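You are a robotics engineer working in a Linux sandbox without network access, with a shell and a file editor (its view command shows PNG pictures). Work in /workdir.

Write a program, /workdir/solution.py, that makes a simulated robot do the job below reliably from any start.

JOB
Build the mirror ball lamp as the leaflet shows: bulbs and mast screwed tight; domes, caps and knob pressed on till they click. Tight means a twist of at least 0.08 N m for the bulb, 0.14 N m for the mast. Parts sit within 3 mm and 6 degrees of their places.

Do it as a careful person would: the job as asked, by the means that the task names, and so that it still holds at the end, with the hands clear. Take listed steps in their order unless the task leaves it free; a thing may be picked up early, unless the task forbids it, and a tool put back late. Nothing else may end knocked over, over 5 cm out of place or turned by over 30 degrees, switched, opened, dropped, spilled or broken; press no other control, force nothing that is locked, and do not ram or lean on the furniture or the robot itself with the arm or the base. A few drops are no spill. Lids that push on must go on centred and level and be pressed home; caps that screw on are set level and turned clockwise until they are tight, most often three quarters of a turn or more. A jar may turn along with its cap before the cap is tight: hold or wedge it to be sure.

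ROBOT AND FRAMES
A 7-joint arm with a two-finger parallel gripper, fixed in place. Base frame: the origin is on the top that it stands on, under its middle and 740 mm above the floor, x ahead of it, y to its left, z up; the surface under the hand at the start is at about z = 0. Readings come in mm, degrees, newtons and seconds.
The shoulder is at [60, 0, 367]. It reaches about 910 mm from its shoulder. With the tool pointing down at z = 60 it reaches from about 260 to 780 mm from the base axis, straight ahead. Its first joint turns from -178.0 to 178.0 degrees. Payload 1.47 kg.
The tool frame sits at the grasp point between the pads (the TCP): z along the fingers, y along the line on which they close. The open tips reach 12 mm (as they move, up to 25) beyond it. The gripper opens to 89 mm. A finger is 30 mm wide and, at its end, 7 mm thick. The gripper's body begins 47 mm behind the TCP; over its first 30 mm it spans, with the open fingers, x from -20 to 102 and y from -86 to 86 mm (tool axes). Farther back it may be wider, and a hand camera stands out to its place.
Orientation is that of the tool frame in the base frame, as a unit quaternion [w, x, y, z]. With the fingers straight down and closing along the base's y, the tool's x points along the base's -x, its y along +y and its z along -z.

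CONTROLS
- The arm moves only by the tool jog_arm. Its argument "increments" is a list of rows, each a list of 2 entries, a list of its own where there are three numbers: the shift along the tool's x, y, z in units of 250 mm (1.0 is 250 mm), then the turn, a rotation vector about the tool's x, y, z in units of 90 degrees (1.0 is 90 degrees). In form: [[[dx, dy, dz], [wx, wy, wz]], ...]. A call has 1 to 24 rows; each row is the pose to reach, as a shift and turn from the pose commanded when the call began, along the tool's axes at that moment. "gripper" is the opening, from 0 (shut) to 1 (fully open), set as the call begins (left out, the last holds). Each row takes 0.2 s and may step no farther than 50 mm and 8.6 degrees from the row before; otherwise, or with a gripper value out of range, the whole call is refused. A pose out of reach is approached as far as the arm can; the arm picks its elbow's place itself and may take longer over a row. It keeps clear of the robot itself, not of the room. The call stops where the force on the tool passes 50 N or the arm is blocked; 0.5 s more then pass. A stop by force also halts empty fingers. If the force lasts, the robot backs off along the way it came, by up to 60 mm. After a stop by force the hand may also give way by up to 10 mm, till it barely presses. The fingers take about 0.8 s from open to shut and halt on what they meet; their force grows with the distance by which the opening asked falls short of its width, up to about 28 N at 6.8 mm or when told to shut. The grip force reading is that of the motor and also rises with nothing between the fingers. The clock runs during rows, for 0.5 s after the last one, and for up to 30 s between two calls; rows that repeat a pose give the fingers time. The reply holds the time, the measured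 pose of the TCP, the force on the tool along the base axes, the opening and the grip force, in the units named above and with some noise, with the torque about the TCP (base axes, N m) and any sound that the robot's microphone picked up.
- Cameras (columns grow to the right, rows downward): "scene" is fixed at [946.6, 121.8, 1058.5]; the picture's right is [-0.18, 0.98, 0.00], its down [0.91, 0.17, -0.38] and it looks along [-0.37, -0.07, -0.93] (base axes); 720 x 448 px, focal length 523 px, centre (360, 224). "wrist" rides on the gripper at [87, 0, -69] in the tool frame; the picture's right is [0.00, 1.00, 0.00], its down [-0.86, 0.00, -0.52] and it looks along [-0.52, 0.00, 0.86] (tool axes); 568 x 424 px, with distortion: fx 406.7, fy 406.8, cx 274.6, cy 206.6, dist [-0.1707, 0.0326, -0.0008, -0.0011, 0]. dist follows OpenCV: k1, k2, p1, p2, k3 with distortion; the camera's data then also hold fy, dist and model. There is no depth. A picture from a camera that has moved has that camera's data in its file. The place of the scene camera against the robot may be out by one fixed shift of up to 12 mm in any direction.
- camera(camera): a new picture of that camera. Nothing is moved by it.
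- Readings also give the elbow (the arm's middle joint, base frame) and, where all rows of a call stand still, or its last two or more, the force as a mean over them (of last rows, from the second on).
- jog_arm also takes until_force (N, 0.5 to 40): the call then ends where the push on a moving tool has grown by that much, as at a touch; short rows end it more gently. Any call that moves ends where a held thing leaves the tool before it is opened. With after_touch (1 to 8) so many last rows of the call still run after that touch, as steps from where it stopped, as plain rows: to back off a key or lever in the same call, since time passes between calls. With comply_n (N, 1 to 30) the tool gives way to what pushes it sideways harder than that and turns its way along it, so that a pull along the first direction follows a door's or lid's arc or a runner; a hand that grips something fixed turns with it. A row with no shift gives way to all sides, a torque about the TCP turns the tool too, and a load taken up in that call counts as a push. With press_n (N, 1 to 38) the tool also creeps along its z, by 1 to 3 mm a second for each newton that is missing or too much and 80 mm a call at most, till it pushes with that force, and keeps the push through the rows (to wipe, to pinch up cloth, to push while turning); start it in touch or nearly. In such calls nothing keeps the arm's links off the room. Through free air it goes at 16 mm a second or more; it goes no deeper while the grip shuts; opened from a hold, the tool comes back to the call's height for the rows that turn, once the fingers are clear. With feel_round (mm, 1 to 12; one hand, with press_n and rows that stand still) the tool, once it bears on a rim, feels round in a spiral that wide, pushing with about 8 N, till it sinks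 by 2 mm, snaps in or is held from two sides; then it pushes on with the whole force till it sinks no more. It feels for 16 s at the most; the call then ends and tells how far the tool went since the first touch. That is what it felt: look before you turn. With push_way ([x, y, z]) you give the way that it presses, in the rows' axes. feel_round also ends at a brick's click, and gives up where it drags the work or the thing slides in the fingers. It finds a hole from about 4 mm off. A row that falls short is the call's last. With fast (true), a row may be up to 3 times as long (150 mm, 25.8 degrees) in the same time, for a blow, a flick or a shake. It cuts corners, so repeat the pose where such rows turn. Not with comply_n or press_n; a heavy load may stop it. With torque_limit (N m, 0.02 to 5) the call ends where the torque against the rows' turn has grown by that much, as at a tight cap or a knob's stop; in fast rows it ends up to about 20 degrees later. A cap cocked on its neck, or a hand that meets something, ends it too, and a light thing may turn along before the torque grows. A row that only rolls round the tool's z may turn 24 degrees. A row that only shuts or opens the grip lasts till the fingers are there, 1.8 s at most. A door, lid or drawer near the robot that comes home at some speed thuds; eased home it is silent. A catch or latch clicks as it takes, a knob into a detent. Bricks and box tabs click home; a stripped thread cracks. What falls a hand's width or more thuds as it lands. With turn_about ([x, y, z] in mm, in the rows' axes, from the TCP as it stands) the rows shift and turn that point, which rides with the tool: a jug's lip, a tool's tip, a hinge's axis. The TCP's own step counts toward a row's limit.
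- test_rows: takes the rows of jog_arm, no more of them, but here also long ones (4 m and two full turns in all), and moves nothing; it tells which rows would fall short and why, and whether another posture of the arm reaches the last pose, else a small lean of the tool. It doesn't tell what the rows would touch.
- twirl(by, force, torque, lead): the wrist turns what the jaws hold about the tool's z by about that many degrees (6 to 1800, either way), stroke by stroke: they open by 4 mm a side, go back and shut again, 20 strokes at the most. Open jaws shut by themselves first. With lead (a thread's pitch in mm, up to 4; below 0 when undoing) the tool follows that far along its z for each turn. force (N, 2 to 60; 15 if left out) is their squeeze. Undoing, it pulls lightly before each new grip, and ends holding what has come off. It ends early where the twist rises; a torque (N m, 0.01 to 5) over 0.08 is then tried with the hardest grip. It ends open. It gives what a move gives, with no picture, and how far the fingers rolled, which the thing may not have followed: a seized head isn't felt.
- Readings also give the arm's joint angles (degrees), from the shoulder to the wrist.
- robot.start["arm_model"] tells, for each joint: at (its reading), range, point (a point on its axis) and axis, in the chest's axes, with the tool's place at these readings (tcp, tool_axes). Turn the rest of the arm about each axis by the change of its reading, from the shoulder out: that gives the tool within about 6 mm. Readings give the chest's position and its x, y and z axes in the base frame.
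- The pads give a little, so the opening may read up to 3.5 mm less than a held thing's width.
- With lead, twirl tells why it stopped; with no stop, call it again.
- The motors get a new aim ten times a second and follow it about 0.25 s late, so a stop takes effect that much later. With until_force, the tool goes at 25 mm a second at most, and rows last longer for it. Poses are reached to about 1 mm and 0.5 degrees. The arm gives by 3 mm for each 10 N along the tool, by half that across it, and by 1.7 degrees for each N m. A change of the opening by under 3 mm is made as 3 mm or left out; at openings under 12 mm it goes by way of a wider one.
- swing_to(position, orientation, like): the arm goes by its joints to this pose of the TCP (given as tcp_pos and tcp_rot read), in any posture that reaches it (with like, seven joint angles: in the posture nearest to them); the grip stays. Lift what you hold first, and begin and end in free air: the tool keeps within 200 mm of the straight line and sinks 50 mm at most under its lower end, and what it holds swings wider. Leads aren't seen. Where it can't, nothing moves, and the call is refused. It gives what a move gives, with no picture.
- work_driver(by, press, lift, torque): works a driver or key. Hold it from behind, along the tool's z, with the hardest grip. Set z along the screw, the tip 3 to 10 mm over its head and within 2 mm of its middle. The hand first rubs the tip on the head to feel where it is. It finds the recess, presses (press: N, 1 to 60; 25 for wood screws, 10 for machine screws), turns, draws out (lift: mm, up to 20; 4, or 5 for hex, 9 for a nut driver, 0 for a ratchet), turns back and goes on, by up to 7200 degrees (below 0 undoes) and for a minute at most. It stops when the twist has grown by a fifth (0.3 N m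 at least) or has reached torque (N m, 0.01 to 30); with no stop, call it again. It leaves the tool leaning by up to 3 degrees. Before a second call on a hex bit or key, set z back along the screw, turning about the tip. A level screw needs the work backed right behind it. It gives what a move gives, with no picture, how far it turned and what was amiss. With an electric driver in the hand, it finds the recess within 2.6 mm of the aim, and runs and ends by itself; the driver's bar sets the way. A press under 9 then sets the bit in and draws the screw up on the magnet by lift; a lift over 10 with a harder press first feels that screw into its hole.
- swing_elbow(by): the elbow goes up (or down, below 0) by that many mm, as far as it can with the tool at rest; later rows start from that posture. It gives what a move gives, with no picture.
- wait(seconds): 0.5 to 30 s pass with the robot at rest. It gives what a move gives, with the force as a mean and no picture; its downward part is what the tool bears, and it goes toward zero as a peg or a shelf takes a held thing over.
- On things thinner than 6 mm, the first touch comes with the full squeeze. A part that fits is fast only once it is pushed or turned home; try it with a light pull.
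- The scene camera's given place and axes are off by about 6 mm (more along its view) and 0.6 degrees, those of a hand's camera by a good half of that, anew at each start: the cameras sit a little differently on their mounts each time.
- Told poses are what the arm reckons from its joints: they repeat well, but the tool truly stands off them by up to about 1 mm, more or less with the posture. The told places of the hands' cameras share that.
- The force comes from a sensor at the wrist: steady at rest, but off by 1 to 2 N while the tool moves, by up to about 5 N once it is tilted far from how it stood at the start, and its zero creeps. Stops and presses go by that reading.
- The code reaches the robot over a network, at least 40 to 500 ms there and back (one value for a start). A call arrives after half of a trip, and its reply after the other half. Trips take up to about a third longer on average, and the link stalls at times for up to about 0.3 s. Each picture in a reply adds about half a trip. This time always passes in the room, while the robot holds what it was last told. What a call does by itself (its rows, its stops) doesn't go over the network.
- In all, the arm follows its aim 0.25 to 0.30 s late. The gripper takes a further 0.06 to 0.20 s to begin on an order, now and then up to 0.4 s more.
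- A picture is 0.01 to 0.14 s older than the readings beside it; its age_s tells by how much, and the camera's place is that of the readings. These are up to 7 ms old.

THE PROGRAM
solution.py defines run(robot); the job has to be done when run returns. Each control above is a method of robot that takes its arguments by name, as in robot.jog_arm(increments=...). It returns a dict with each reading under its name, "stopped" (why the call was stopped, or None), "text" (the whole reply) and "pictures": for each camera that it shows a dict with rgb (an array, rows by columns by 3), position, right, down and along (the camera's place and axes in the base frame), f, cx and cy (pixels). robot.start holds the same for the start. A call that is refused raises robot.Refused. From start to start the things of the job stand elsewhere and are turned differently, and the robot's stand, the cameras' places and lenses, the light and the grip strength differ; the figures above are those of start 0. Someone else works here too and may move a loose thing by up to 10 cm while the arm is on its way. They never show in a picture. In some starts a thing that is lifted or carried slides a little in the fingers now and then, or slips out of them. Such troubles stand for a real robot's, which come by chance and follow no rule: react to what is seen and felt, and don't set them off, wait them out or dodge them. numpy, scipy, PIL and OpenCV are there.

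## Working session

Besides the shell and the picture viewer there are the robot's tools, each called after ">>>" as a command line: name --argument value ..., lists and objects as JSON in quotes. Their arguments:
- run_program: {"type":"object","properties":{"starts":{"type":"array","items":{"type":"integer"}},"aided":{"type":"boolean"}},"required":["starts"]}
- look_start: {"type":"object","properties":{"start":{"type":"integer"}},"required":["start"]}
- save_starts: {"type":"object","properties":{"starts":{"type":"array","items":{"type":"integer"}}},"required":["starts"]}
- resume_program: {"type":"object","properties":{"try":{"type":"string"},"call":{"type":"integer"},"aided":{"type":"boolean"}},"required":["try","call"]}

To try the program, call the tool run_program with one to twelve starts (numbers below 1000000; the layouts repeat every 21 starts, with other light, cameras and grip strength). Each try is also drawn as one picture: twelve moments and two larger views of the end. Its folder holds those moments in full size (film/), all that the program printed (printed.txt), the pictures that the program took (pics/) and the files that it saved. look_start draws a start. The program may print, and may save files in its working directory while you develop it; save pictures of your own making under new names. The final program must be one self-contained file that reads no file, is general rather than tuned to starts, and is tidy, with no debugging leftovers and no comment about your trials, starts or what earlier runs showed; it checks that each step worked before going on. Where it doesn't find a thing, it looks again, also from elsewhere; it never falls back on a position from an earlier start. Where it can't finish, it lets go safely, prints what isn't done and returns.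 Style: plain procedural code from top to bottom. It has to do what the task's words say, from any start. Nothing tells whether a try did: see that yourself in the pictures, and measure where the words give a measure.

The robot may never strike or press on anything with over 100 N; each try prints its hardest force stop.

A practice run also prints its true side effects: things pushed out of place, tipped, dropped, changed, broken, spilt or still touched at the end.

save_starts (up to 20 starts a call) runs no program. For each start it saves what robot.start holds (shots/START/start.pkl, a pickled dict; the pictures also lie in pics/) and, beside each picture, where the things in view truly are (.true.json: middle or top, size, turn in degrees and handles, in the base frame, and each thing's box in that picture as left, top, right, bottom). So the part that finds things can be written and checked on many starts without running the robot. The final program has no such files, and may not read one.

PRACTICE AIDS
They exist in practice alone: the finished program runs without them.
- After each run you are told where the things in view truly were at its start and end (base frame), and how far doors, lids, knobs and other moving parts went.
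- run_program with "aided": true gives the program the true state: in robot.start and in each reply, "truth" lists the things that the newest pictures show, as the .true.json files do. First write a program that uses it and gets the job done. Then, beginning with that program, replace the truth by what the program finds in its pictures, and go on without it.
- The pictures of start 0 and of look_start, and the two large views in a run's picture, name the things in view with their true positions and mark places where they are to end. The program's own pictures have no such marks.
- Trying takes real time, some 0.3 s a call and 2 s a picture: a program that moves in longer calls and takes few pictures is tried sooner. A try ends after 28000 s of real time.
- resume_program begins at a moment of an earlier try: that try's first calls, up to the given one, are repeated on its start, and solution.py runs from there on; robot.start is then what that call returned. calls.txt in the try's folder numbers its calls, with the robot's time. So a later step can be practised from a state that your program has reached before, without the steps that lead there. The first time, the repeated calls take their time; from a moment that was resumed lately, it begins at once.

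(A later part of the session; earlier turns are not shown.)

>>> run_program --starts '[224,230,231,232,233,234,235,236,237,238,239,240]'

```text
start 224: the program ran to its end; ended at 2034 s after 936 calls; force stops 0; side effects: none; picture: runs/050_start224/film.png
truly, at the start (base frame, mm): lamp base middle [468.0, 204.0, 33.0], turned 135.0 degrees; reflector middle [410.0, 33.0, 8.0], turned -149.0 degrees; reflector middle [350.0, -21.0, 8.0], turned 26.0 degrees; reflector middle [387.0, -182.0, 8.0], turned -93.0 degrees; reflector middle [324.0, -110.0, 8.0], turned -49.0 degrees; fuse middle [671.0, 138.0, 21.0], turned 46.0 degrees; collar middle [809.0, 291.0, 7.0], turned -27.0 degrees; mirror ball middle [798.0, 413.0, 45.0], turned -55.0 degrees; bulb middle [208.0, -131.0, 13.0], turned 46.0 degrees; red dome middle [423.0, -70.0, 25.0], turned -152.0 degrees; bulb middle [247.0, -216.0, 13.0], turned -118.0 degrees; yellow dome middle [688.0, 234.0, 25.0], turned -57.0 degrees; bulb middle [480.0, -141.0, 13.0], turned -36.0 degrees; green dome middle [234.0, -43.0, 38.0], turned 11.0 degrees; bulb middle [723.0, 99.0, 13.0], turned 152.0 degrees; blue dome middle [305.0, 132.0, 25.0], turned -143.0 degrees
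truly, at the end (base frame, mm): lamp base middle [468.0, 204.0, 33.0], turned 135.0 degrees; mirror ball middle [468.0, 204.0, 150.0], turned 64.0 degrees; red dome middle [556.0, 193.0, 78.0], turned -61.0 degrees; yellow dome middle [458.0, 293.0, 78.0], turned 74.0 degrees; green dome middle [379.0, 215.0, 78.0], turned 116.0 degrees; blue dome middle [478.0, 116.0, 78.0], turned -77.0 degrees; fuse cap middle [419.0, 156.0, 62.0], turned -49.0 degrees; speed knob middle [516.0, 252.0, 53.0], turned -42.0 degrees; tip cap middle [468.0, 204.0, 205.0], turned 169.0 degrees; leaflet middle [211.0, 398.0, 133.0], turned 37.0 degrees; bulb rack middle [589.0, 54.0, 9.0], turned 46.0 degrees
fuse cap: the fingers did not close on the fuse cap
The lamp is built.

start 230: the program ran to its end; ended at 1876 s after 969 calls; force stops 0; side effects: none; picture: runs/050_start230/film.png
truly, at the start (base frame, mm): lamp base middle [500.0, -150.0, 33.0], turned 0.0 degrees; reflector middle [551.0, -397.0, 8.0], turned -153.0 degrees; reflector middle [96.0, -174.0, 8.0], turned 178.0 degrees; reflector middle [491.0, -8.0, 8.0], turned 144.0 degrees; reflector middle [206.0, -196.0, 8.0], turned 176.0 degrees; fuse middle [615.0, -325.0, 21.0], turned 0.0 degrees; collar middle [719.0, -342.0, 7.0], turned -38.0 degrees; mirror ball middle [708.0, -148.0, 45.0], turned 95.0 degrees; bulb middle [353.0, -372.0, 13.0], turned -80.0 degrees; red dome middle [322.0, -29.0, 38.0], turned 5.0 degrees; bulb middle [424.0, -396.0, 13.0], turned -50.0 degrees; yellow dome middle [870.0, -146.0, 25.0], turned 86.0 degrees; bulb middle [711.0, -244.0, 13.0], turned 39.0 degrees; green dome middle [255.0, -304.0, 25.0], turned -24.0 degrees; bulb middle [561.0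, -1.0, 13.0], turned -103.0 degrees; blue dome middle [296.0, -131.0, 25.0], turned 66.0 degrees
truly, at the end (base frame, mm): lamp base middle [499.0, -150.0, 33.0], turned 0.0 degrees; mirror ball middle [499.0, -150.0, 150.0], turned 96.0 degrees; red dome middle [429.0, -205.0, 78.0], turned -70.0 degrees; yellow dome middle [569.0, -205.0, 78.0], turned -93.0 degrees; green dome middle [569.0, -95.0, 78.0], turned 155.0 degrees; blue dome middle [429.0, -95.0, 78.0], turned 24.0 degrees; fuse cap middle [499.0, -82.0, 62.0], turned 136.0 degrees; speed knob middle [499.0, -218.0, 53.0], turned 80.0 degrees; tip cap middle [499.0, -150.0, 205.0], turned 178.0 degrees; bulb rack middle [499.0, -325.0, 9.0], turned 0.0 degrees; leaflet middle [403.0, 140.0, 133.0], turned -2.0 degrees
mast: the fingers did not close on the collar
yellow dome: the yellow dome is not where it was
The lamp is built.

start 231: the program ran to its end; ended at 1571 s after 892 calls; force stops 0; side effects: none; picture: runs/050_start231/film.png
truly, at the start (base frame, mm): lamp base middle [518.0, 152.0, 33.0], turned 48.0 degrees; reflector middle [420.0, -124.0, 8.0], turned 40.0 degrees; reflector middle [485.0, -183.0, 8.0], turned -52.0 degrees; reflector middle [348.0, 199.0, 8.0], turned 41.0 degrees; reflector middle [338.0, -225.0, 8.0], turned -22.0 degrees; collar middle [701.0, 190.0, 7.0], turned 160.0 degrees; mirror ball middle [683.0, 315.0, 45.0], turned 44.0 degrees; bulb middle [605.0, -78.0, 13.0], turned 2.0 degrees; red dome middle [425.0, 295.0, 25.0], turned 68.0 degrees; bulb middle [292.0, -31.0, 13.0], turned 145.0 degrees; yellow dome middle [548.0, 495.0, 25.0], turned -127.0 degrees; bulb middle [700.0, 18.0, 13.0], turned -50.0 degrees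; green dome middle [385.0, -2.0, 25.0], turned -13.0 degrees; bulb middle [559.0, -121.0, 13.0], turned -57.0 degrees; blue dome middle [264.0, -165.0, 25.0], turned 68.0 degrees; fuse cap middle [850.0, 269.0, 14.0], turned -22.0 degrees
truly, at the end (base frame, mm): lamp base middle [516.0, 152.0, 33.0], turned 48.0 degrees; mirror ball middle [515.0, 152.0, 150.0], turned 92.0 degrees; red dome middle [510.0, 63.0, 78.0], turned -56.0 degrees; yellow dome middle [603.0, 168.0, 78.0], turned -88.0 degrees; green dome middle [521.0, 241.0, 78.0], turned -164.0 degrees; blue dome middle [428.0, 136.0, 78.0], turned -86.0 degrees; fuse cap middle [465.0, 197.0, 62.0], turned 101.0 degrees; speed knob middle [567.0, 107.0, 53.0], turned -46.0 degrees; tip cap middle [516.0, 152.0, 205.0], turned 127.0 degrees; bulb rack middle [595.0, 13.0, 9.0], turned 45.0 degrees; leaflet middle [277.0, 376.0, 133.0], turned 44.0 degrees
The lamp is built.

start 232: the program ran to its end; ended at 1673 s after 910 calls; force stops 0; side effects: none; picture: runs/050_start232/film.png
truly, at the start (base frame, mm): lamp base middle [495.0, 141.0, 33.0], turned 45.0 degrees; reflector middle [456.0, -49.0, 8.0], turned -56.0 degrees; reflector middle [423.0, -232.0, 8.0], turned -168.0 degrees; reflector middle [279.0, -179.0, 8.0], turned 39.0 degrees; reflector middle [399.0, -120.0, 8.0], turned 15.0 degrees; fuse middle [700.0, 99.0, 21.0], turned 45.0 degrees; collar middle [664.0, 250.0, 7.0], turned -150.0 degrees; mirror ball middle [688.0, 491.0, 45.0], turned -78.0 degrees; bulb middle [592.0, -70.0, 13.0], turned -24.0 degrees; red dome middle [320.0, 94.0, 38.0], turned 48.0 degrees; bulb middle [687.0, 170.0, 13.0], turned -4.0 degrees; yellow dome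 middle [801.0, 225.0, 25.0], turned 9.0 degrees; bulb middle [496.0, -175.0, 13.0], turned -27.0 degrees; green dome middle [301.0, -93.0, 38.0], turned 25.0 degrees; bulb middle [593.0, 258.0, 13.0], turned 27.0 degrees; blue dome middle [381.0, 13.0, 25.0], turned -106.0 degrees
truly, at the end (base frame, mm): lamp base middle [495.0, 141.0, 33.0], turned 45.0 degrees; mirror ball middle [495.0, 141.0, 150.0], turned -18.0 degrees; red dome middle [484.0, 52.0, 78.0], turned 18.0 degrees; yellow dome middle [583.0, 151.0, 78.0], turned -53.0 degrees; green dome middle [506.0, 229.0, 78.0], turned 130.0 degrees; blue dome middle [407.0, 130.0, 78.0], turned 89.0 degrees; fuse cap middle [447.0, 189.0, 62.0], turned 75.0 degrees; speed knob middle [543.0, 92.0, 53.0], turned -179.0 degrees; mast middle [495.0, 141.0, 128.0], turned -55.0 degrees; tip cap middle [495.0, 141.0, 205.0], turned -107.0 degrees; bulb rack middle [617.0, 16.0, 9.0], turned 45.0 degrees
The lamp is built.

start 233: the program ran to its end; ended at 1960 s after 942 calls; force stops 0; side effects: none; picture: runs/050_start233/film.png
truly, at the start (base frame, mm): lamp base middle [479.0, 188.0, 33.0], turned -139.0 degrees; reflector middle [268.0, -84.0, 8.0], turned -116.0 degrees; reflector middle [515.0, 18.0, 8.0], turned 159.0 degrees; reflector middle [245.0, 25.0, 8.0], turned -62.0 degrees; reflector middle [438.0, -238.0, 8.0], turned -11.0 degrees; fuse middle [627.0, 6.0, 21.0], turned 50.0 degrees; collar middle [672.0, 313.0, 7.0], turned 132.0 degrees; mirror ball middle [711.0, 227.0, 45.0], turned 37.0 degrees; bulb middle [454.0, -20.0, 13.0], turned -154.0 degrees; red dome middle [240.0, -215.0, 25.0], turned -72.0 degrees; bulb middle [717.0, 41.0,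 13.0], turned -77.0 degrees; yellow dome middle [575.0, 360.0, 25.0], turned -77.0 degrees; bulb middle [595.0, 83.0, 13.0], turned -4.0 degrees; green dome middle [381.0, -98.0, 25.0], turned -11.0 degrees; bulb middle [650.0, 106.0, 13.0], turned 31.0 degrees; blue dome middle [326.0, -12.0, 25.0], turned -7.0 degrees
truly, at the end (base frame, mm): lamp base middle [479.0, 187.0, 33.0], turned -140.0 degrees; mirror ball middle [478.0, 186.0, 150.0], turned 92.0 degrees; red dome middle [497.0, 274.0, 78.0], turned 101.0 degrees; yellow dome middle [390.0, 184.0, 78.0], turned 68.0 degrees; green dome middle [461.0, 100.0, 78.0], turned -70.0 degrees; blue dome middle [568.0, 190.0, 78.0], turned -63.0 degrees; fuse cap middle [522.0, 135.0, 62.0], turned 153.0 degrees; speed knob middle [435.0, 239.0, 53.0], turned 2.0 degrees; mast middle [479.0, 187.0, 128.0], turned -83.0 degrees; tip cap middle [479.0, 187.0, 205.0], turned -146.0 degrees; leaflet middle [267.0, 339.0, 133.0], turned 54.0 degrees
reflector: the fingers did not close on the reflector
The lamp is built.

start 234: the program ran to its end; ended at 1715 s after 906 calls; force stops 0; side effects: none; picture: runs/050_start234/film.png
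truly, at the start (base frame, mm): lamp base middle [318.0, -370.0, 33.0], turned 86.0 degrees; reflector middle [508.0, -654.0, 8.0], turned 147.0 degrees; reflector middle [421.0, -719.0, 8.0], turned 177.0 degrees; reflector middle [394.0, -528.0, 8.0], turned 5.0 degrees; reflector middle [421.0, -650.0, 8.0], turned 162.0 degrees; fuse middle [475.0, -235.0, 21.0], turned 90.0 degrees; collar middle [362.0, 27.0, 7.0], turned -166.0 degrees; mirror ball middle [206.0, -10.0, 45.0], turned 16.0 degrees; bulb middle [505.0, -533.0, 13.0], turned 60.0 degrees; red dome middle [225.0, -562.0, 38.0], turned 97.0 degrees; bulb middle [165.0, -454.0, 13.0], turned -40.0 degrees; yellow dome middle [187.0, -198.0, 25.0], turned -27.0 degrees; bulb middle [497.0, -77.0, 13.0], turned -3.0 degrees; green dome middle [333.0, -629.0, 25.0], turned 42.0 degrees; bulb middle [332.0, -215.0, 13.0], turned -9.0 degrees; blue dome middle [324.0, -533.0, 38.0], turned 90.0 degrees
truly, at the end (base frame, mm): lamp base middle [318.0, -370.0, 33.0], turned 86.0 degrees; mirror ball middle [318.0, -371.0, 150.0], turned 32.0 degrees; red dome middle [368.0, -444.0, 78.0], turned 138.0 degrees; yellow dome middle [378.0, -304.0, 78.0], turned 27.0 degrees; green dome middle [268.0, -296.0, 78.0], turned -123.0 degrees; blue dome middle [258.0, -436.0, 78.0], turned 114.0 degrees; fuse cap middle [250.0, -365.0, 62.0], turned 79.0 degrees; speed knob middle [386.0, -375.0, 53.0], turned 58.0 degrees; tip cap middle [318.0, -370.0, 205.0], turned -126.0 degrees; leaflet middle [16.0, -446.0, 133.0], turned 91.0 degrees; bulb rack middle [475.0, -352.0, 9.0], turned 90.0 degrees
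reflector: the fingers did not close on the reflector
The lamp is built.

start 235: the program ran to its end; ended at 2007 s after 1120 calls; force stops 0; side effects: none; picture: runs/050_start235/film.png
truly, at the start (base frame, mm): lamp base middle [456.0, 80.0, 33.0], turned 150.0 degrees; reflector middle [409.0, -203.0, 8.0], turned 40.0 degrees; reflector middle [337.0, -268.0, 8.0], turned 39.0 degrees; reflector middle [392.0, -300.0, 8.0], turned -29.0 degrees; fuse middle [665.0, -7.0, 21.0], turned 45.0 degrees; collar middle [752.0, 60.0, 7.0], turned 141.0 degrees; mirror ball middle [620.0, 191.0, 45.0], turned -130.0 degrees; bulb middle [265.0, -133.0, 13.0], turned 41.0 degrees; red dome middle [260.0, 22.0, 25.0], turned -146.0 degrees; bulb middle [723.0, -27.0, 13.0], turned -52.0 degrees; yellow dome middle [739.0, 304.0, 25.0], turned -104.0 degrees; bulb middle [669.0, 113.0, 13.0], turned 35.0 degrees; green dome middle [210.0, -64.0, 38.0], turned 43.0 degrees; bulb middle [590.0, -189.0, 11.0], turned -45.0 degrees; blue dome middle [356.0, -71.0, 38.0], turned 21.0 degrees; fuse cap middle [868.0, 198.0, 14.0], turned -116.0 degrees
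truly, at the end (base frame, mm): lamp base middle [455.0, 80.0, 33.0], turned 151.0 degrees; mirror ball middle [455.0, 80.0, 150.0], turned -159.0 degrees; red dome middle [543.0, 94.0, 78.0], turned 92.0 degrees; yellow dome middle [421.0, 163.0, 78.0], turned 104.0 degrees; green dome middle [367.0, 67.0, 78.0], turned 179.0 degrees; blue dome middle [489.0, -2.0, 78.0], turned 19.0 degrees; fuse cap middle [421.0, 21.0, 62.0], turned 120.0 degrees; speed knob middle [488.0, 139.0, 53.0], turned -148.0 degrees; tip cap middle [455.0, 80.0, 205.0], turned 148.0 degrees; leaflet middle [268.0, 282.0, 133.0], turned 47.0 degrees
fuse cap: the fuse cap does not go on
bulb: the bulb lies otherwise than it seemed
The lamp is built.

start 236: the program ran to its end; ended at 1859 s after 867 calls; force stops 0; side effects: none; picture: runs/050_start236/film.png
truly, at the start (base frame, mm): lamp base middle [460.0, 177.0, 33.0], turned 45.0 degrees; reflector middle [416.0, -124.0, 8.0], turned 109.0 degrees; reflector middle [261.0, -23.0, 8.0], turned 139.0 degrees; reflector middle [332.0, -44.0, 8.0], turned 54.0 degrees; fuse middle [680.0, 116.0, 21.0], turned 45.0 degrees; collar middle [609.0, 462.0, 7.0], turned 53.0 degrees; mirror ball middle [772.0, 381.0, 45.0], turned 57.0 degrees; red dome middle [250.0, 139.0, 38.0], turned 29.0 degrees; bulb middle [455.0, -19.0, 13.0], turned -32.0 degrees; yellow dome middle [561.0, 368.0, 25.0], turned -148.0 degrees; bulb middle [699.0, 203.0, 13.0], turned 116.0 degrees; green dome middle [335.0, 54.0, 25.0], turned -136.0 degrees; bulb middle [635.0, 295.0, 13.0], turned 35.0 degrees; blue dome middle [335.0, -240.0, 25.0], turned 44.0 degrees; fuse cap middle [824.0, 234.0, 14.0], turned -87.0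 degrees; speed knob middle [797.0, 190.0, 10.0], turned -25.0 degrees
truly, at the end (base frame, mm): lamp base middle [459.0, 177.0, 33.0], turned 45.0 degrees; mirror ball middle [459.0, 178.0, 150.0], turned -94.0 degrees; red dome middle [448.0, 89.0, 78.0], turned -48.0 degrees; yellow dome middle [547.0, 187.0, 78.0], turned -76.0 degrees; green dome middle [470.0, 266.0, 78.0], turned 104.0 degrees; blue dome middle [370.0, 167.0, 78.0], turned 76.0 degrees; fuse cap middle [411.0, 226.0, 62.0], turned -179.0 degrees; speed knob middle [507.0, 129.0, 53.0], turned -55.0 degrees; mast middle [459.0, 177.0, 128.0], turned -46.0 degrees; tip cap middle [459.0, 177.0, 205.0], turned -58.0 degrees; leaflet middle [283.0, 411.0, 133.0], turned 44.0 degrees; bulb rack middle [597.0, 33.0, 9.0], turned 45.0 degrees
bulb: the bulb lies otherwise than it seemed
The lamp is built.

start 237: the program ran to its end; ended at 1781 s after 872 calls; force stops 0; side effects: none; picture: runs/050_start237/film.png
truly, at the start (base frame, mm): lamp base middle [460.0, 177.0, 33.0], turned 45.0 degrees; reflector middle [417.0, -98.0, 8.0], turned 104.0 degrees; reflector middle [474.0, -140.0, 8.0], turned -12.0 degrees; reflector middle [380.0, -193.0, 8.0], turned 22.0 degrees; reflector middle [223.0, -169.0, 8.0], turned -21.0 degrees; fuse middle [651.0, 143.0, 21.0], turned 47.0 degrees; collar middle [639.0, 21.0, 7.0], turned -34.0 degrees; mirror ball middle [533.0, 360.0, 45.0], turned -5.0 degrees; bulb middle [412.0, 25.0, 13.0], turned 59.0 degrees; red dome middle [245.0, 91.0, 25.0], turned 19.0 degrees; bulb middle [315.0, 221.0, 13.0], turned 42.0 degrees; yellow dome middle [787.0, 234.0, 25.0], turned 93.0 degrees; bulb middle [362.0,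 -54.0, 13.0], turned 157.0 degrees; green dome middle [263.0, -35.0, 38.0], turned 72.0 degrees; bulb middle [338.0, -125.0, 13.0], turned 39.0 degrees; blue dome middle [323.0, 34.0, 25.0], turned 2.0 degrees
truly, at the end (base frame, mm): lamp base middle [459.0, 177.0, 33.0], turned 45.0 degrees; mirror ball middle [459.0, 177.0, 150.0], turned 10.0 degrees; red dome middle [449.0, 89.0, 78.0], turned -29.0 degrees; yellow dome middle [548.0, 188.0, 78.0], turned -74.0 degrees; green dome middle [469.0, 266.0, 78.0], turned 147.0 degrees; blue dome middle [371.0, 166.0, 78.0], turned 76.0 degrees; fuse cap middle [411.0, 225.0, 62.0], turned 39.0 degrees; speed knob middle [508.0, 129.0, 53.0], turned -123.0 degrees; mast middle [459.0, 177.0, 128.0], turned -57.0 degrees; tip cap middle [459.0, 177.0, 205.0], turned 8.0 degrees; leaflet middle [312.0, 417.0, 133.0], turned 42.0 degrees; bulb rack middle [572.0, 57.0, 9.0], turned 47.0 degrees
The lamp is built.

start 238: the program ran to its end; ended at 1705 s after 840 calls; force stops 0; side effects: none; picture: runs/050_start238/film.png
truly, at the start (base frame, mm): lamp base middle [522.0, 72.0, 33.0], turned -35.0 degrees; reflector middle [490.0, -206.0, 8.0], turned 46.0 degrees; reflector middle [542.0, -244.0, 8.0], turned -87.0 degrees; reflector middle [419.0, -159.0, 8.0], turned 136.0 degrees; reflector middle [478.0, -284.0, 8.0], turned 170.0 degrees; fuse middle [735.0, -7.0, 21.0], turned 45.0 degrees; collar middle [698.0, 306.0, 7.0], turned -151.0 degrees; mirror ball middle [660.0, 203.0, 45.0], turned 44.0 degrees; bulb middle [399.0, -68.0, 13.0], turned 5.0 degrees; red dome middle [339.0, 6.0, 25.0], turned -120.0 degrees; bulb middle [624.0, -211.0, 13.0], turned -60.0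 degrees; yellow dome middle [555.0, 360.0, 25.0], turned -105.0 degrees; bulb middle [630.0, -41.0, 13.0], turned -135.0 degrees; green dome middle [352.0, -295.0, 25.0], turned 100.0 degrees; bulb middle [739.0, 61.0, 13.0], turned -65.0 degrees; blue dome middle [270.0, -75.0, 25.0], turned -143.0 degrees
truly, at the end (base frame, mm): lamp base middle [522.0, 72.0, 33.0], turned -35.0 degrees; mirror ball middle [522.0, 72.0, 150.0], turned 64.0 degrees; red dome middle [433.0, 66.0, 78.0], turned -79.0 degrees; yellow dome middle [548.0, -13.0, 78.0], turned -79.0 degrees; green dome middle [611.0, 77.0, 78.0], turned -50.0 degrees; blue dome middle [495.0, 157.0, 78.0], turned 87.0 degrees; fuse cap middle [560.0, 128.0, 62.0], turned -76.0 degrees; speed knob middle [483.0, 16.0, 53.0], turned -110.0 degrees; mast middle [522.0, 72.0, 128.0], turned -41.0 degrees; tip cap middle [522.0, 72.0, 205.0], turned 52.0 degrees; leaflet middle [296.0, 217.0, 133.0], turned 42.0 degrees; bulb rack middle [652.0, -90.0, 9.0], turned 45.0 degrees
reflector: the fingers did not close on the reflector
The lamp is built.

start 239: the program ran to its end; ended at 1857 s after 943 calls; force stops 0; side effects: none; picture: runs/050_start239/film.png
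truly, at the start (base frame, mm): lamp base middle [495.0, 141.0, 33.0], turned 45.0 degrees; reflector middle [447.0, -124.0, 8.0], turned -137.0 degrees; reflector middle [324.0, -95.0, 8.0], turned -48.0 degrees; reflector middle [376.0, -161.0, 8.0], turned -179.0 degrees; reflector middle [299.0, 100.0, 8.0], turned -71.0 degrees; collar middle [716.0, 368.0, 7.0], turned 24.0 degrees; mirror ball middle [813.0, 333.0, 45.0], turned 69.0 degrees; bulb middle [714.0, 36.0, 13.0], turned -89.0 degrees; red dome middle [350.0, 231.0, 25.0], turned 43.0 degrees; bulb middle [336.0, -230.0, 13.0], turned 113.0 degrees; yellow dome middle [627.0, 459.0, 25.0], turned -180.0 degrees; bulb middle [621.0, -41.0, 13.0], turned 156.0 degrees; green dome middle [245.0, -50.0, 38.0], turned 29.0 degrees; bulb middle [671.0, 304.0, 13.0], turned 32.0 degrees; blue dome middle [390.0, -46.0, 25.0], turned -63.0 degrees; fuse cap middle [737.0, 186.0, 14.0], turned 96.0 degrees
truly, at the end (base frame, mm): lamp base middle [494.0, 137.0, 33.0], turned 43.0 degrees; mirror ball middle [494.0, 137.0, 150.0], turned 8.0 degrees; red dome middle [480.0, 49.0, 78.0], turned -46.0 degrees; yellow dome middle [582.0, 145.0, 78.0], turned -74.0 degrees; green dome middle [507.0, 225.0, 78.0], turned 117.0 degrees; blue dome middle [405.0, 130.0, 78.0], turned 76.0 degrees; fuse cap middle [447.0, 187.0, 62.0], turned 79.0 degrees; speed knob middle [540.0, 87.0, 53.0], turned -78.0 degrees; mast middle [494.0, 137.0, 128.0], turned -46.0 degrees; tip cap middle [494.0, 137.0, 205.0], turned 137.0 degrees; bulb rack middle [620.0, 36.0, 9.0], turned 42.0 degrees
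reflector: the fingers did not close on the reflector
The lamp is built.

start 240: the program ran to its end; ended at 1714 s after 884 calls; force stops 0; side effects: none; picture: runs/050_start240/film.png
truly, at the start (base frame, mm): lamp base middle [460.0, 106.0, 33.0], turned 45.0 degrees; reflector middle [442.0, -227.0, 8.0], turned -85.0 degrees; reflector middle [384.0, -278.0, 8.0], turned -62.0 degrees; reflector middle [190.0, -194.0, 8.0], turned 35.0 degrees; reflector middle [245.0, 76.0, 8.0], turned -174.0 degrees; fuse middle [676.0, 121.0, 21.0], turned 49.0 degrees; collar middle [806.0, 205.0, 7.0], turned 67.0 degrees; mirror ball middle [646.0, 443.0, 45.0], turned 43.0 degrees; bulb middle [335.0, -241.0, 13.0], turned 134.0 degrees; red dome middle [286.0, -4.0, 25.0], turned -58.0 degrees; bulb middle [701.0, 18.0, 13.0], turned 111.0 degrees; yellow dome middle [494.0, 302.0, 25.0], turned 178.0 degrees; bulb middle [755.0, 152.0, 13.0], turned 152.0 degrees; green dome middle [258.0, -130.0, 25.0], turned 47.0 degrees; bulb middle [496.0, -174.0, 13.0], turned -21.0 degrees; blue dome middle [407.0, -141.0, 25.0], turned 136.0 degrees
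truly, at the end (base frame, mm): lamp base middle [459.0, 106.0, 33.0], turned 45.0 degrees; mirror ball middle [459.0, 105.0, 150.0], turned 129.0 degrees; red dome middle [448.0, 17.0, 78.0], turned -18.0 degrees; yellow dome middle [547.0, 116.0, 78.0], turned -59.0 degrees; green dome middle [470.0, 194.0, 78.0], turned 88.0 degrees; blue dome middle [371.0, 95.0, 78.0], turned 60.0 degrees; fuse cap middle [411.0, 154.0, 62.0], turned -143.0 degrees; speed knob middle [507.0, 58.0, 52.0], turned -152.0 degrees; tip cap middle [459.0, 106.0, 205.0], turned 169.0 degrees; leaflet middle [282.0, 368.0, 133.0], turned 51.0 degrees; bulb rack middle [599.0, 32.0, 9.0], turned 49.0 degrees
The lamp is built.
```

```bash
cd /workdir; export PYTHONPATH=.:$PYTHONPATH; rm -rf bak/src_050; cp -r src bak/src_050; python3 final.py; cp solution.py bak/final_050.py; wc -l solution.py; for n in 224 230 233 234 238 239; do echo "## $n"; grep -n "did not close" -B4 -A5 runs/050_start$n/dbg.txt | cut -c1-150 | grep -v checkpoint; done; echo; grep -h "^[0-9]*|[0-9]* \(nut\|twist\)" runs/050_start23[1-3]/dbg.txt | awk '{printf "%s ", $3}'
```

```text
unused: ['run']
long: [] lines 2509
2509 solution.py
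## 224
45-101|209 ===== fuse cap c3.2/sl10/tilt10/o18 797.6
46-104|217 refit fuse cap [-0.45,-0.19,-0.02] turn 0.14 score 0.91 of 0.75 err -
47-108|226 grip fuse cap 0.0 expected 24.0 F [0.0,-0.7,0.0]
48:110|230 TROUBLE the fingers did not close on the fuse cap
50-114|238 assign fuse cap [0.79] [791.5,232.0,13.2] err -
51-118|247 close fuse cap 0.92 [791.5,232.5,13.3] err -
52-118|247 found fuse cap 0.92 [791.5,232.5,13.3] err -
53-120|250 ends fuse cap 0.89 [0.49,0.09] 0.82 err -
## 230
199-500|1081 near collar 797.9
200-500|1081 rearrange c3.6/sl10/tilt10/o18 True
201-504|1090 refit collar [-0.75,0.16,-0.0] turn 0.06 score 0.89 of 0.75 err -
202-510|1102 grip collar 0.0 expected 32.0 F [-0.3,0.3,0.3]
203:512|1105 TROUBLE the fingers did not close on the collar
205-516|1111 assign collar [0.94] [793.1,-344.3,6.5] err -
206-520|1119 close collar 0.89 [793.2,-343.9,6.5] err -
207-520|1119 found collar 0.89 [793.2,-343.9,6.5] err -
208-520|1119 near collar 864.5
## 233
71-139|258 ===== reflector c6.5/sl-20/tilt20/o18 281.5
72-142|268 refit reflector [-0.53,-0.63,-0.01] turn 0.07 score 0.78 of 0.75 err -
73-146|277 grip reflector 0.0 expected 38.8 F [-0.5,-0.1,-0.2]
74:148|280 TROUBLE the fingers did not close on the reflector
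76-153|290 assign reflector [0.73] [225.3,-42.5,7.5] err -
77-158|298 close reflector 0.81 [225.3,-43.5,7.6] err -
78-158|298 found reflector 0.81 [225.3,-43.5,7.6] err -
79-161|304 ends reflector 0.81 [0.96,0.01] 0.82 err -
## 234
60-141|237 ===== reflector c6.5/sl30/tilt30/o18 828.1
61-145|246 refit reflector [0.43,0.14,-0.02] turn 0.06 score 0.87 of 0.75 err -
62-152|257 grip reflector 0.0 expected 38.8 F [0.1,0.1,1.1]
63:154|260 TROUBLE the fingers did not close on the reflector
65-158|267 assign reflector [0.8] [474.3,-710.9,7.5] err -
66-162|276 close reflector 0.78 [474.8,-711.1,7.5] err -
67-162|276 found reflector 0.78 [474.8,-711.1,7.5] err -
68-164|278 ends reflector 0.82 [0.94,0.01] 0.82 err -
## 238
68-163|306 ===== reflector c3.8/sl-0/tilt0/o18 531.7
69-167|317 refit reflector [-0.01,0.35,-0.06] turn 0.01 score 0.82 of 0.75 err -
70-173|328 grip reflector 0.0 expected 38.8 F [0.0,-0.1,-0.2]
71:175|332 TROUBLE the fingers did not close on the reflector
73-179|337 assign reflector [0.8] [461.7,-130.6,7.5] err -
74-183|344 close reflector 0.89 [462.0,-130.3,7.6] err -
75-183|344 found reflector 0.89 [462.0,-130.3,7.6] err -
76-185|347 ends reflector 0.86 [0.91,0.01] 0.82 err -
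## 239
72-157|281 ===== reflector c5.0/sl-10/tilt10/o18 317.2
73-161|292 refit reflector [-1.4,-1.1,-0.1] turn 0.08 score 0.84 of 0.75 err -
74-165|300 grip reflector 0.0 expected 38.8 F [-0.2,0.5,-0.4]
75:167|304 TROUBLE the fingers did not close on the reflector
77-171|309 assign reflector [0.73] [230.2,85.0,7.5] err -
78-175|314 close reflector 0.83 [230.0,83.5,7.5] err -
79-175|314 found reflector 0.83 [230.0,83.5,7.5] err -
80-178|318 ends reflector 0.89 [0.95,0.01] 0.82 err -

c8.1/sl-30/tilt30/o18 0.07 0.09 0.09 0.16 0.2 0.19 0.23 0.19 0.23 0.39 c8.1/sl-30/tilt30/o18 0.06 0.13 0.12 0.15 0.21 0.2 0.23 0.18 0.3 c8.2/sl-30/tilt30/o18 0.03 0.1 0.1 0.17 0.16 0.21 0.22 0.18 0.39 
```

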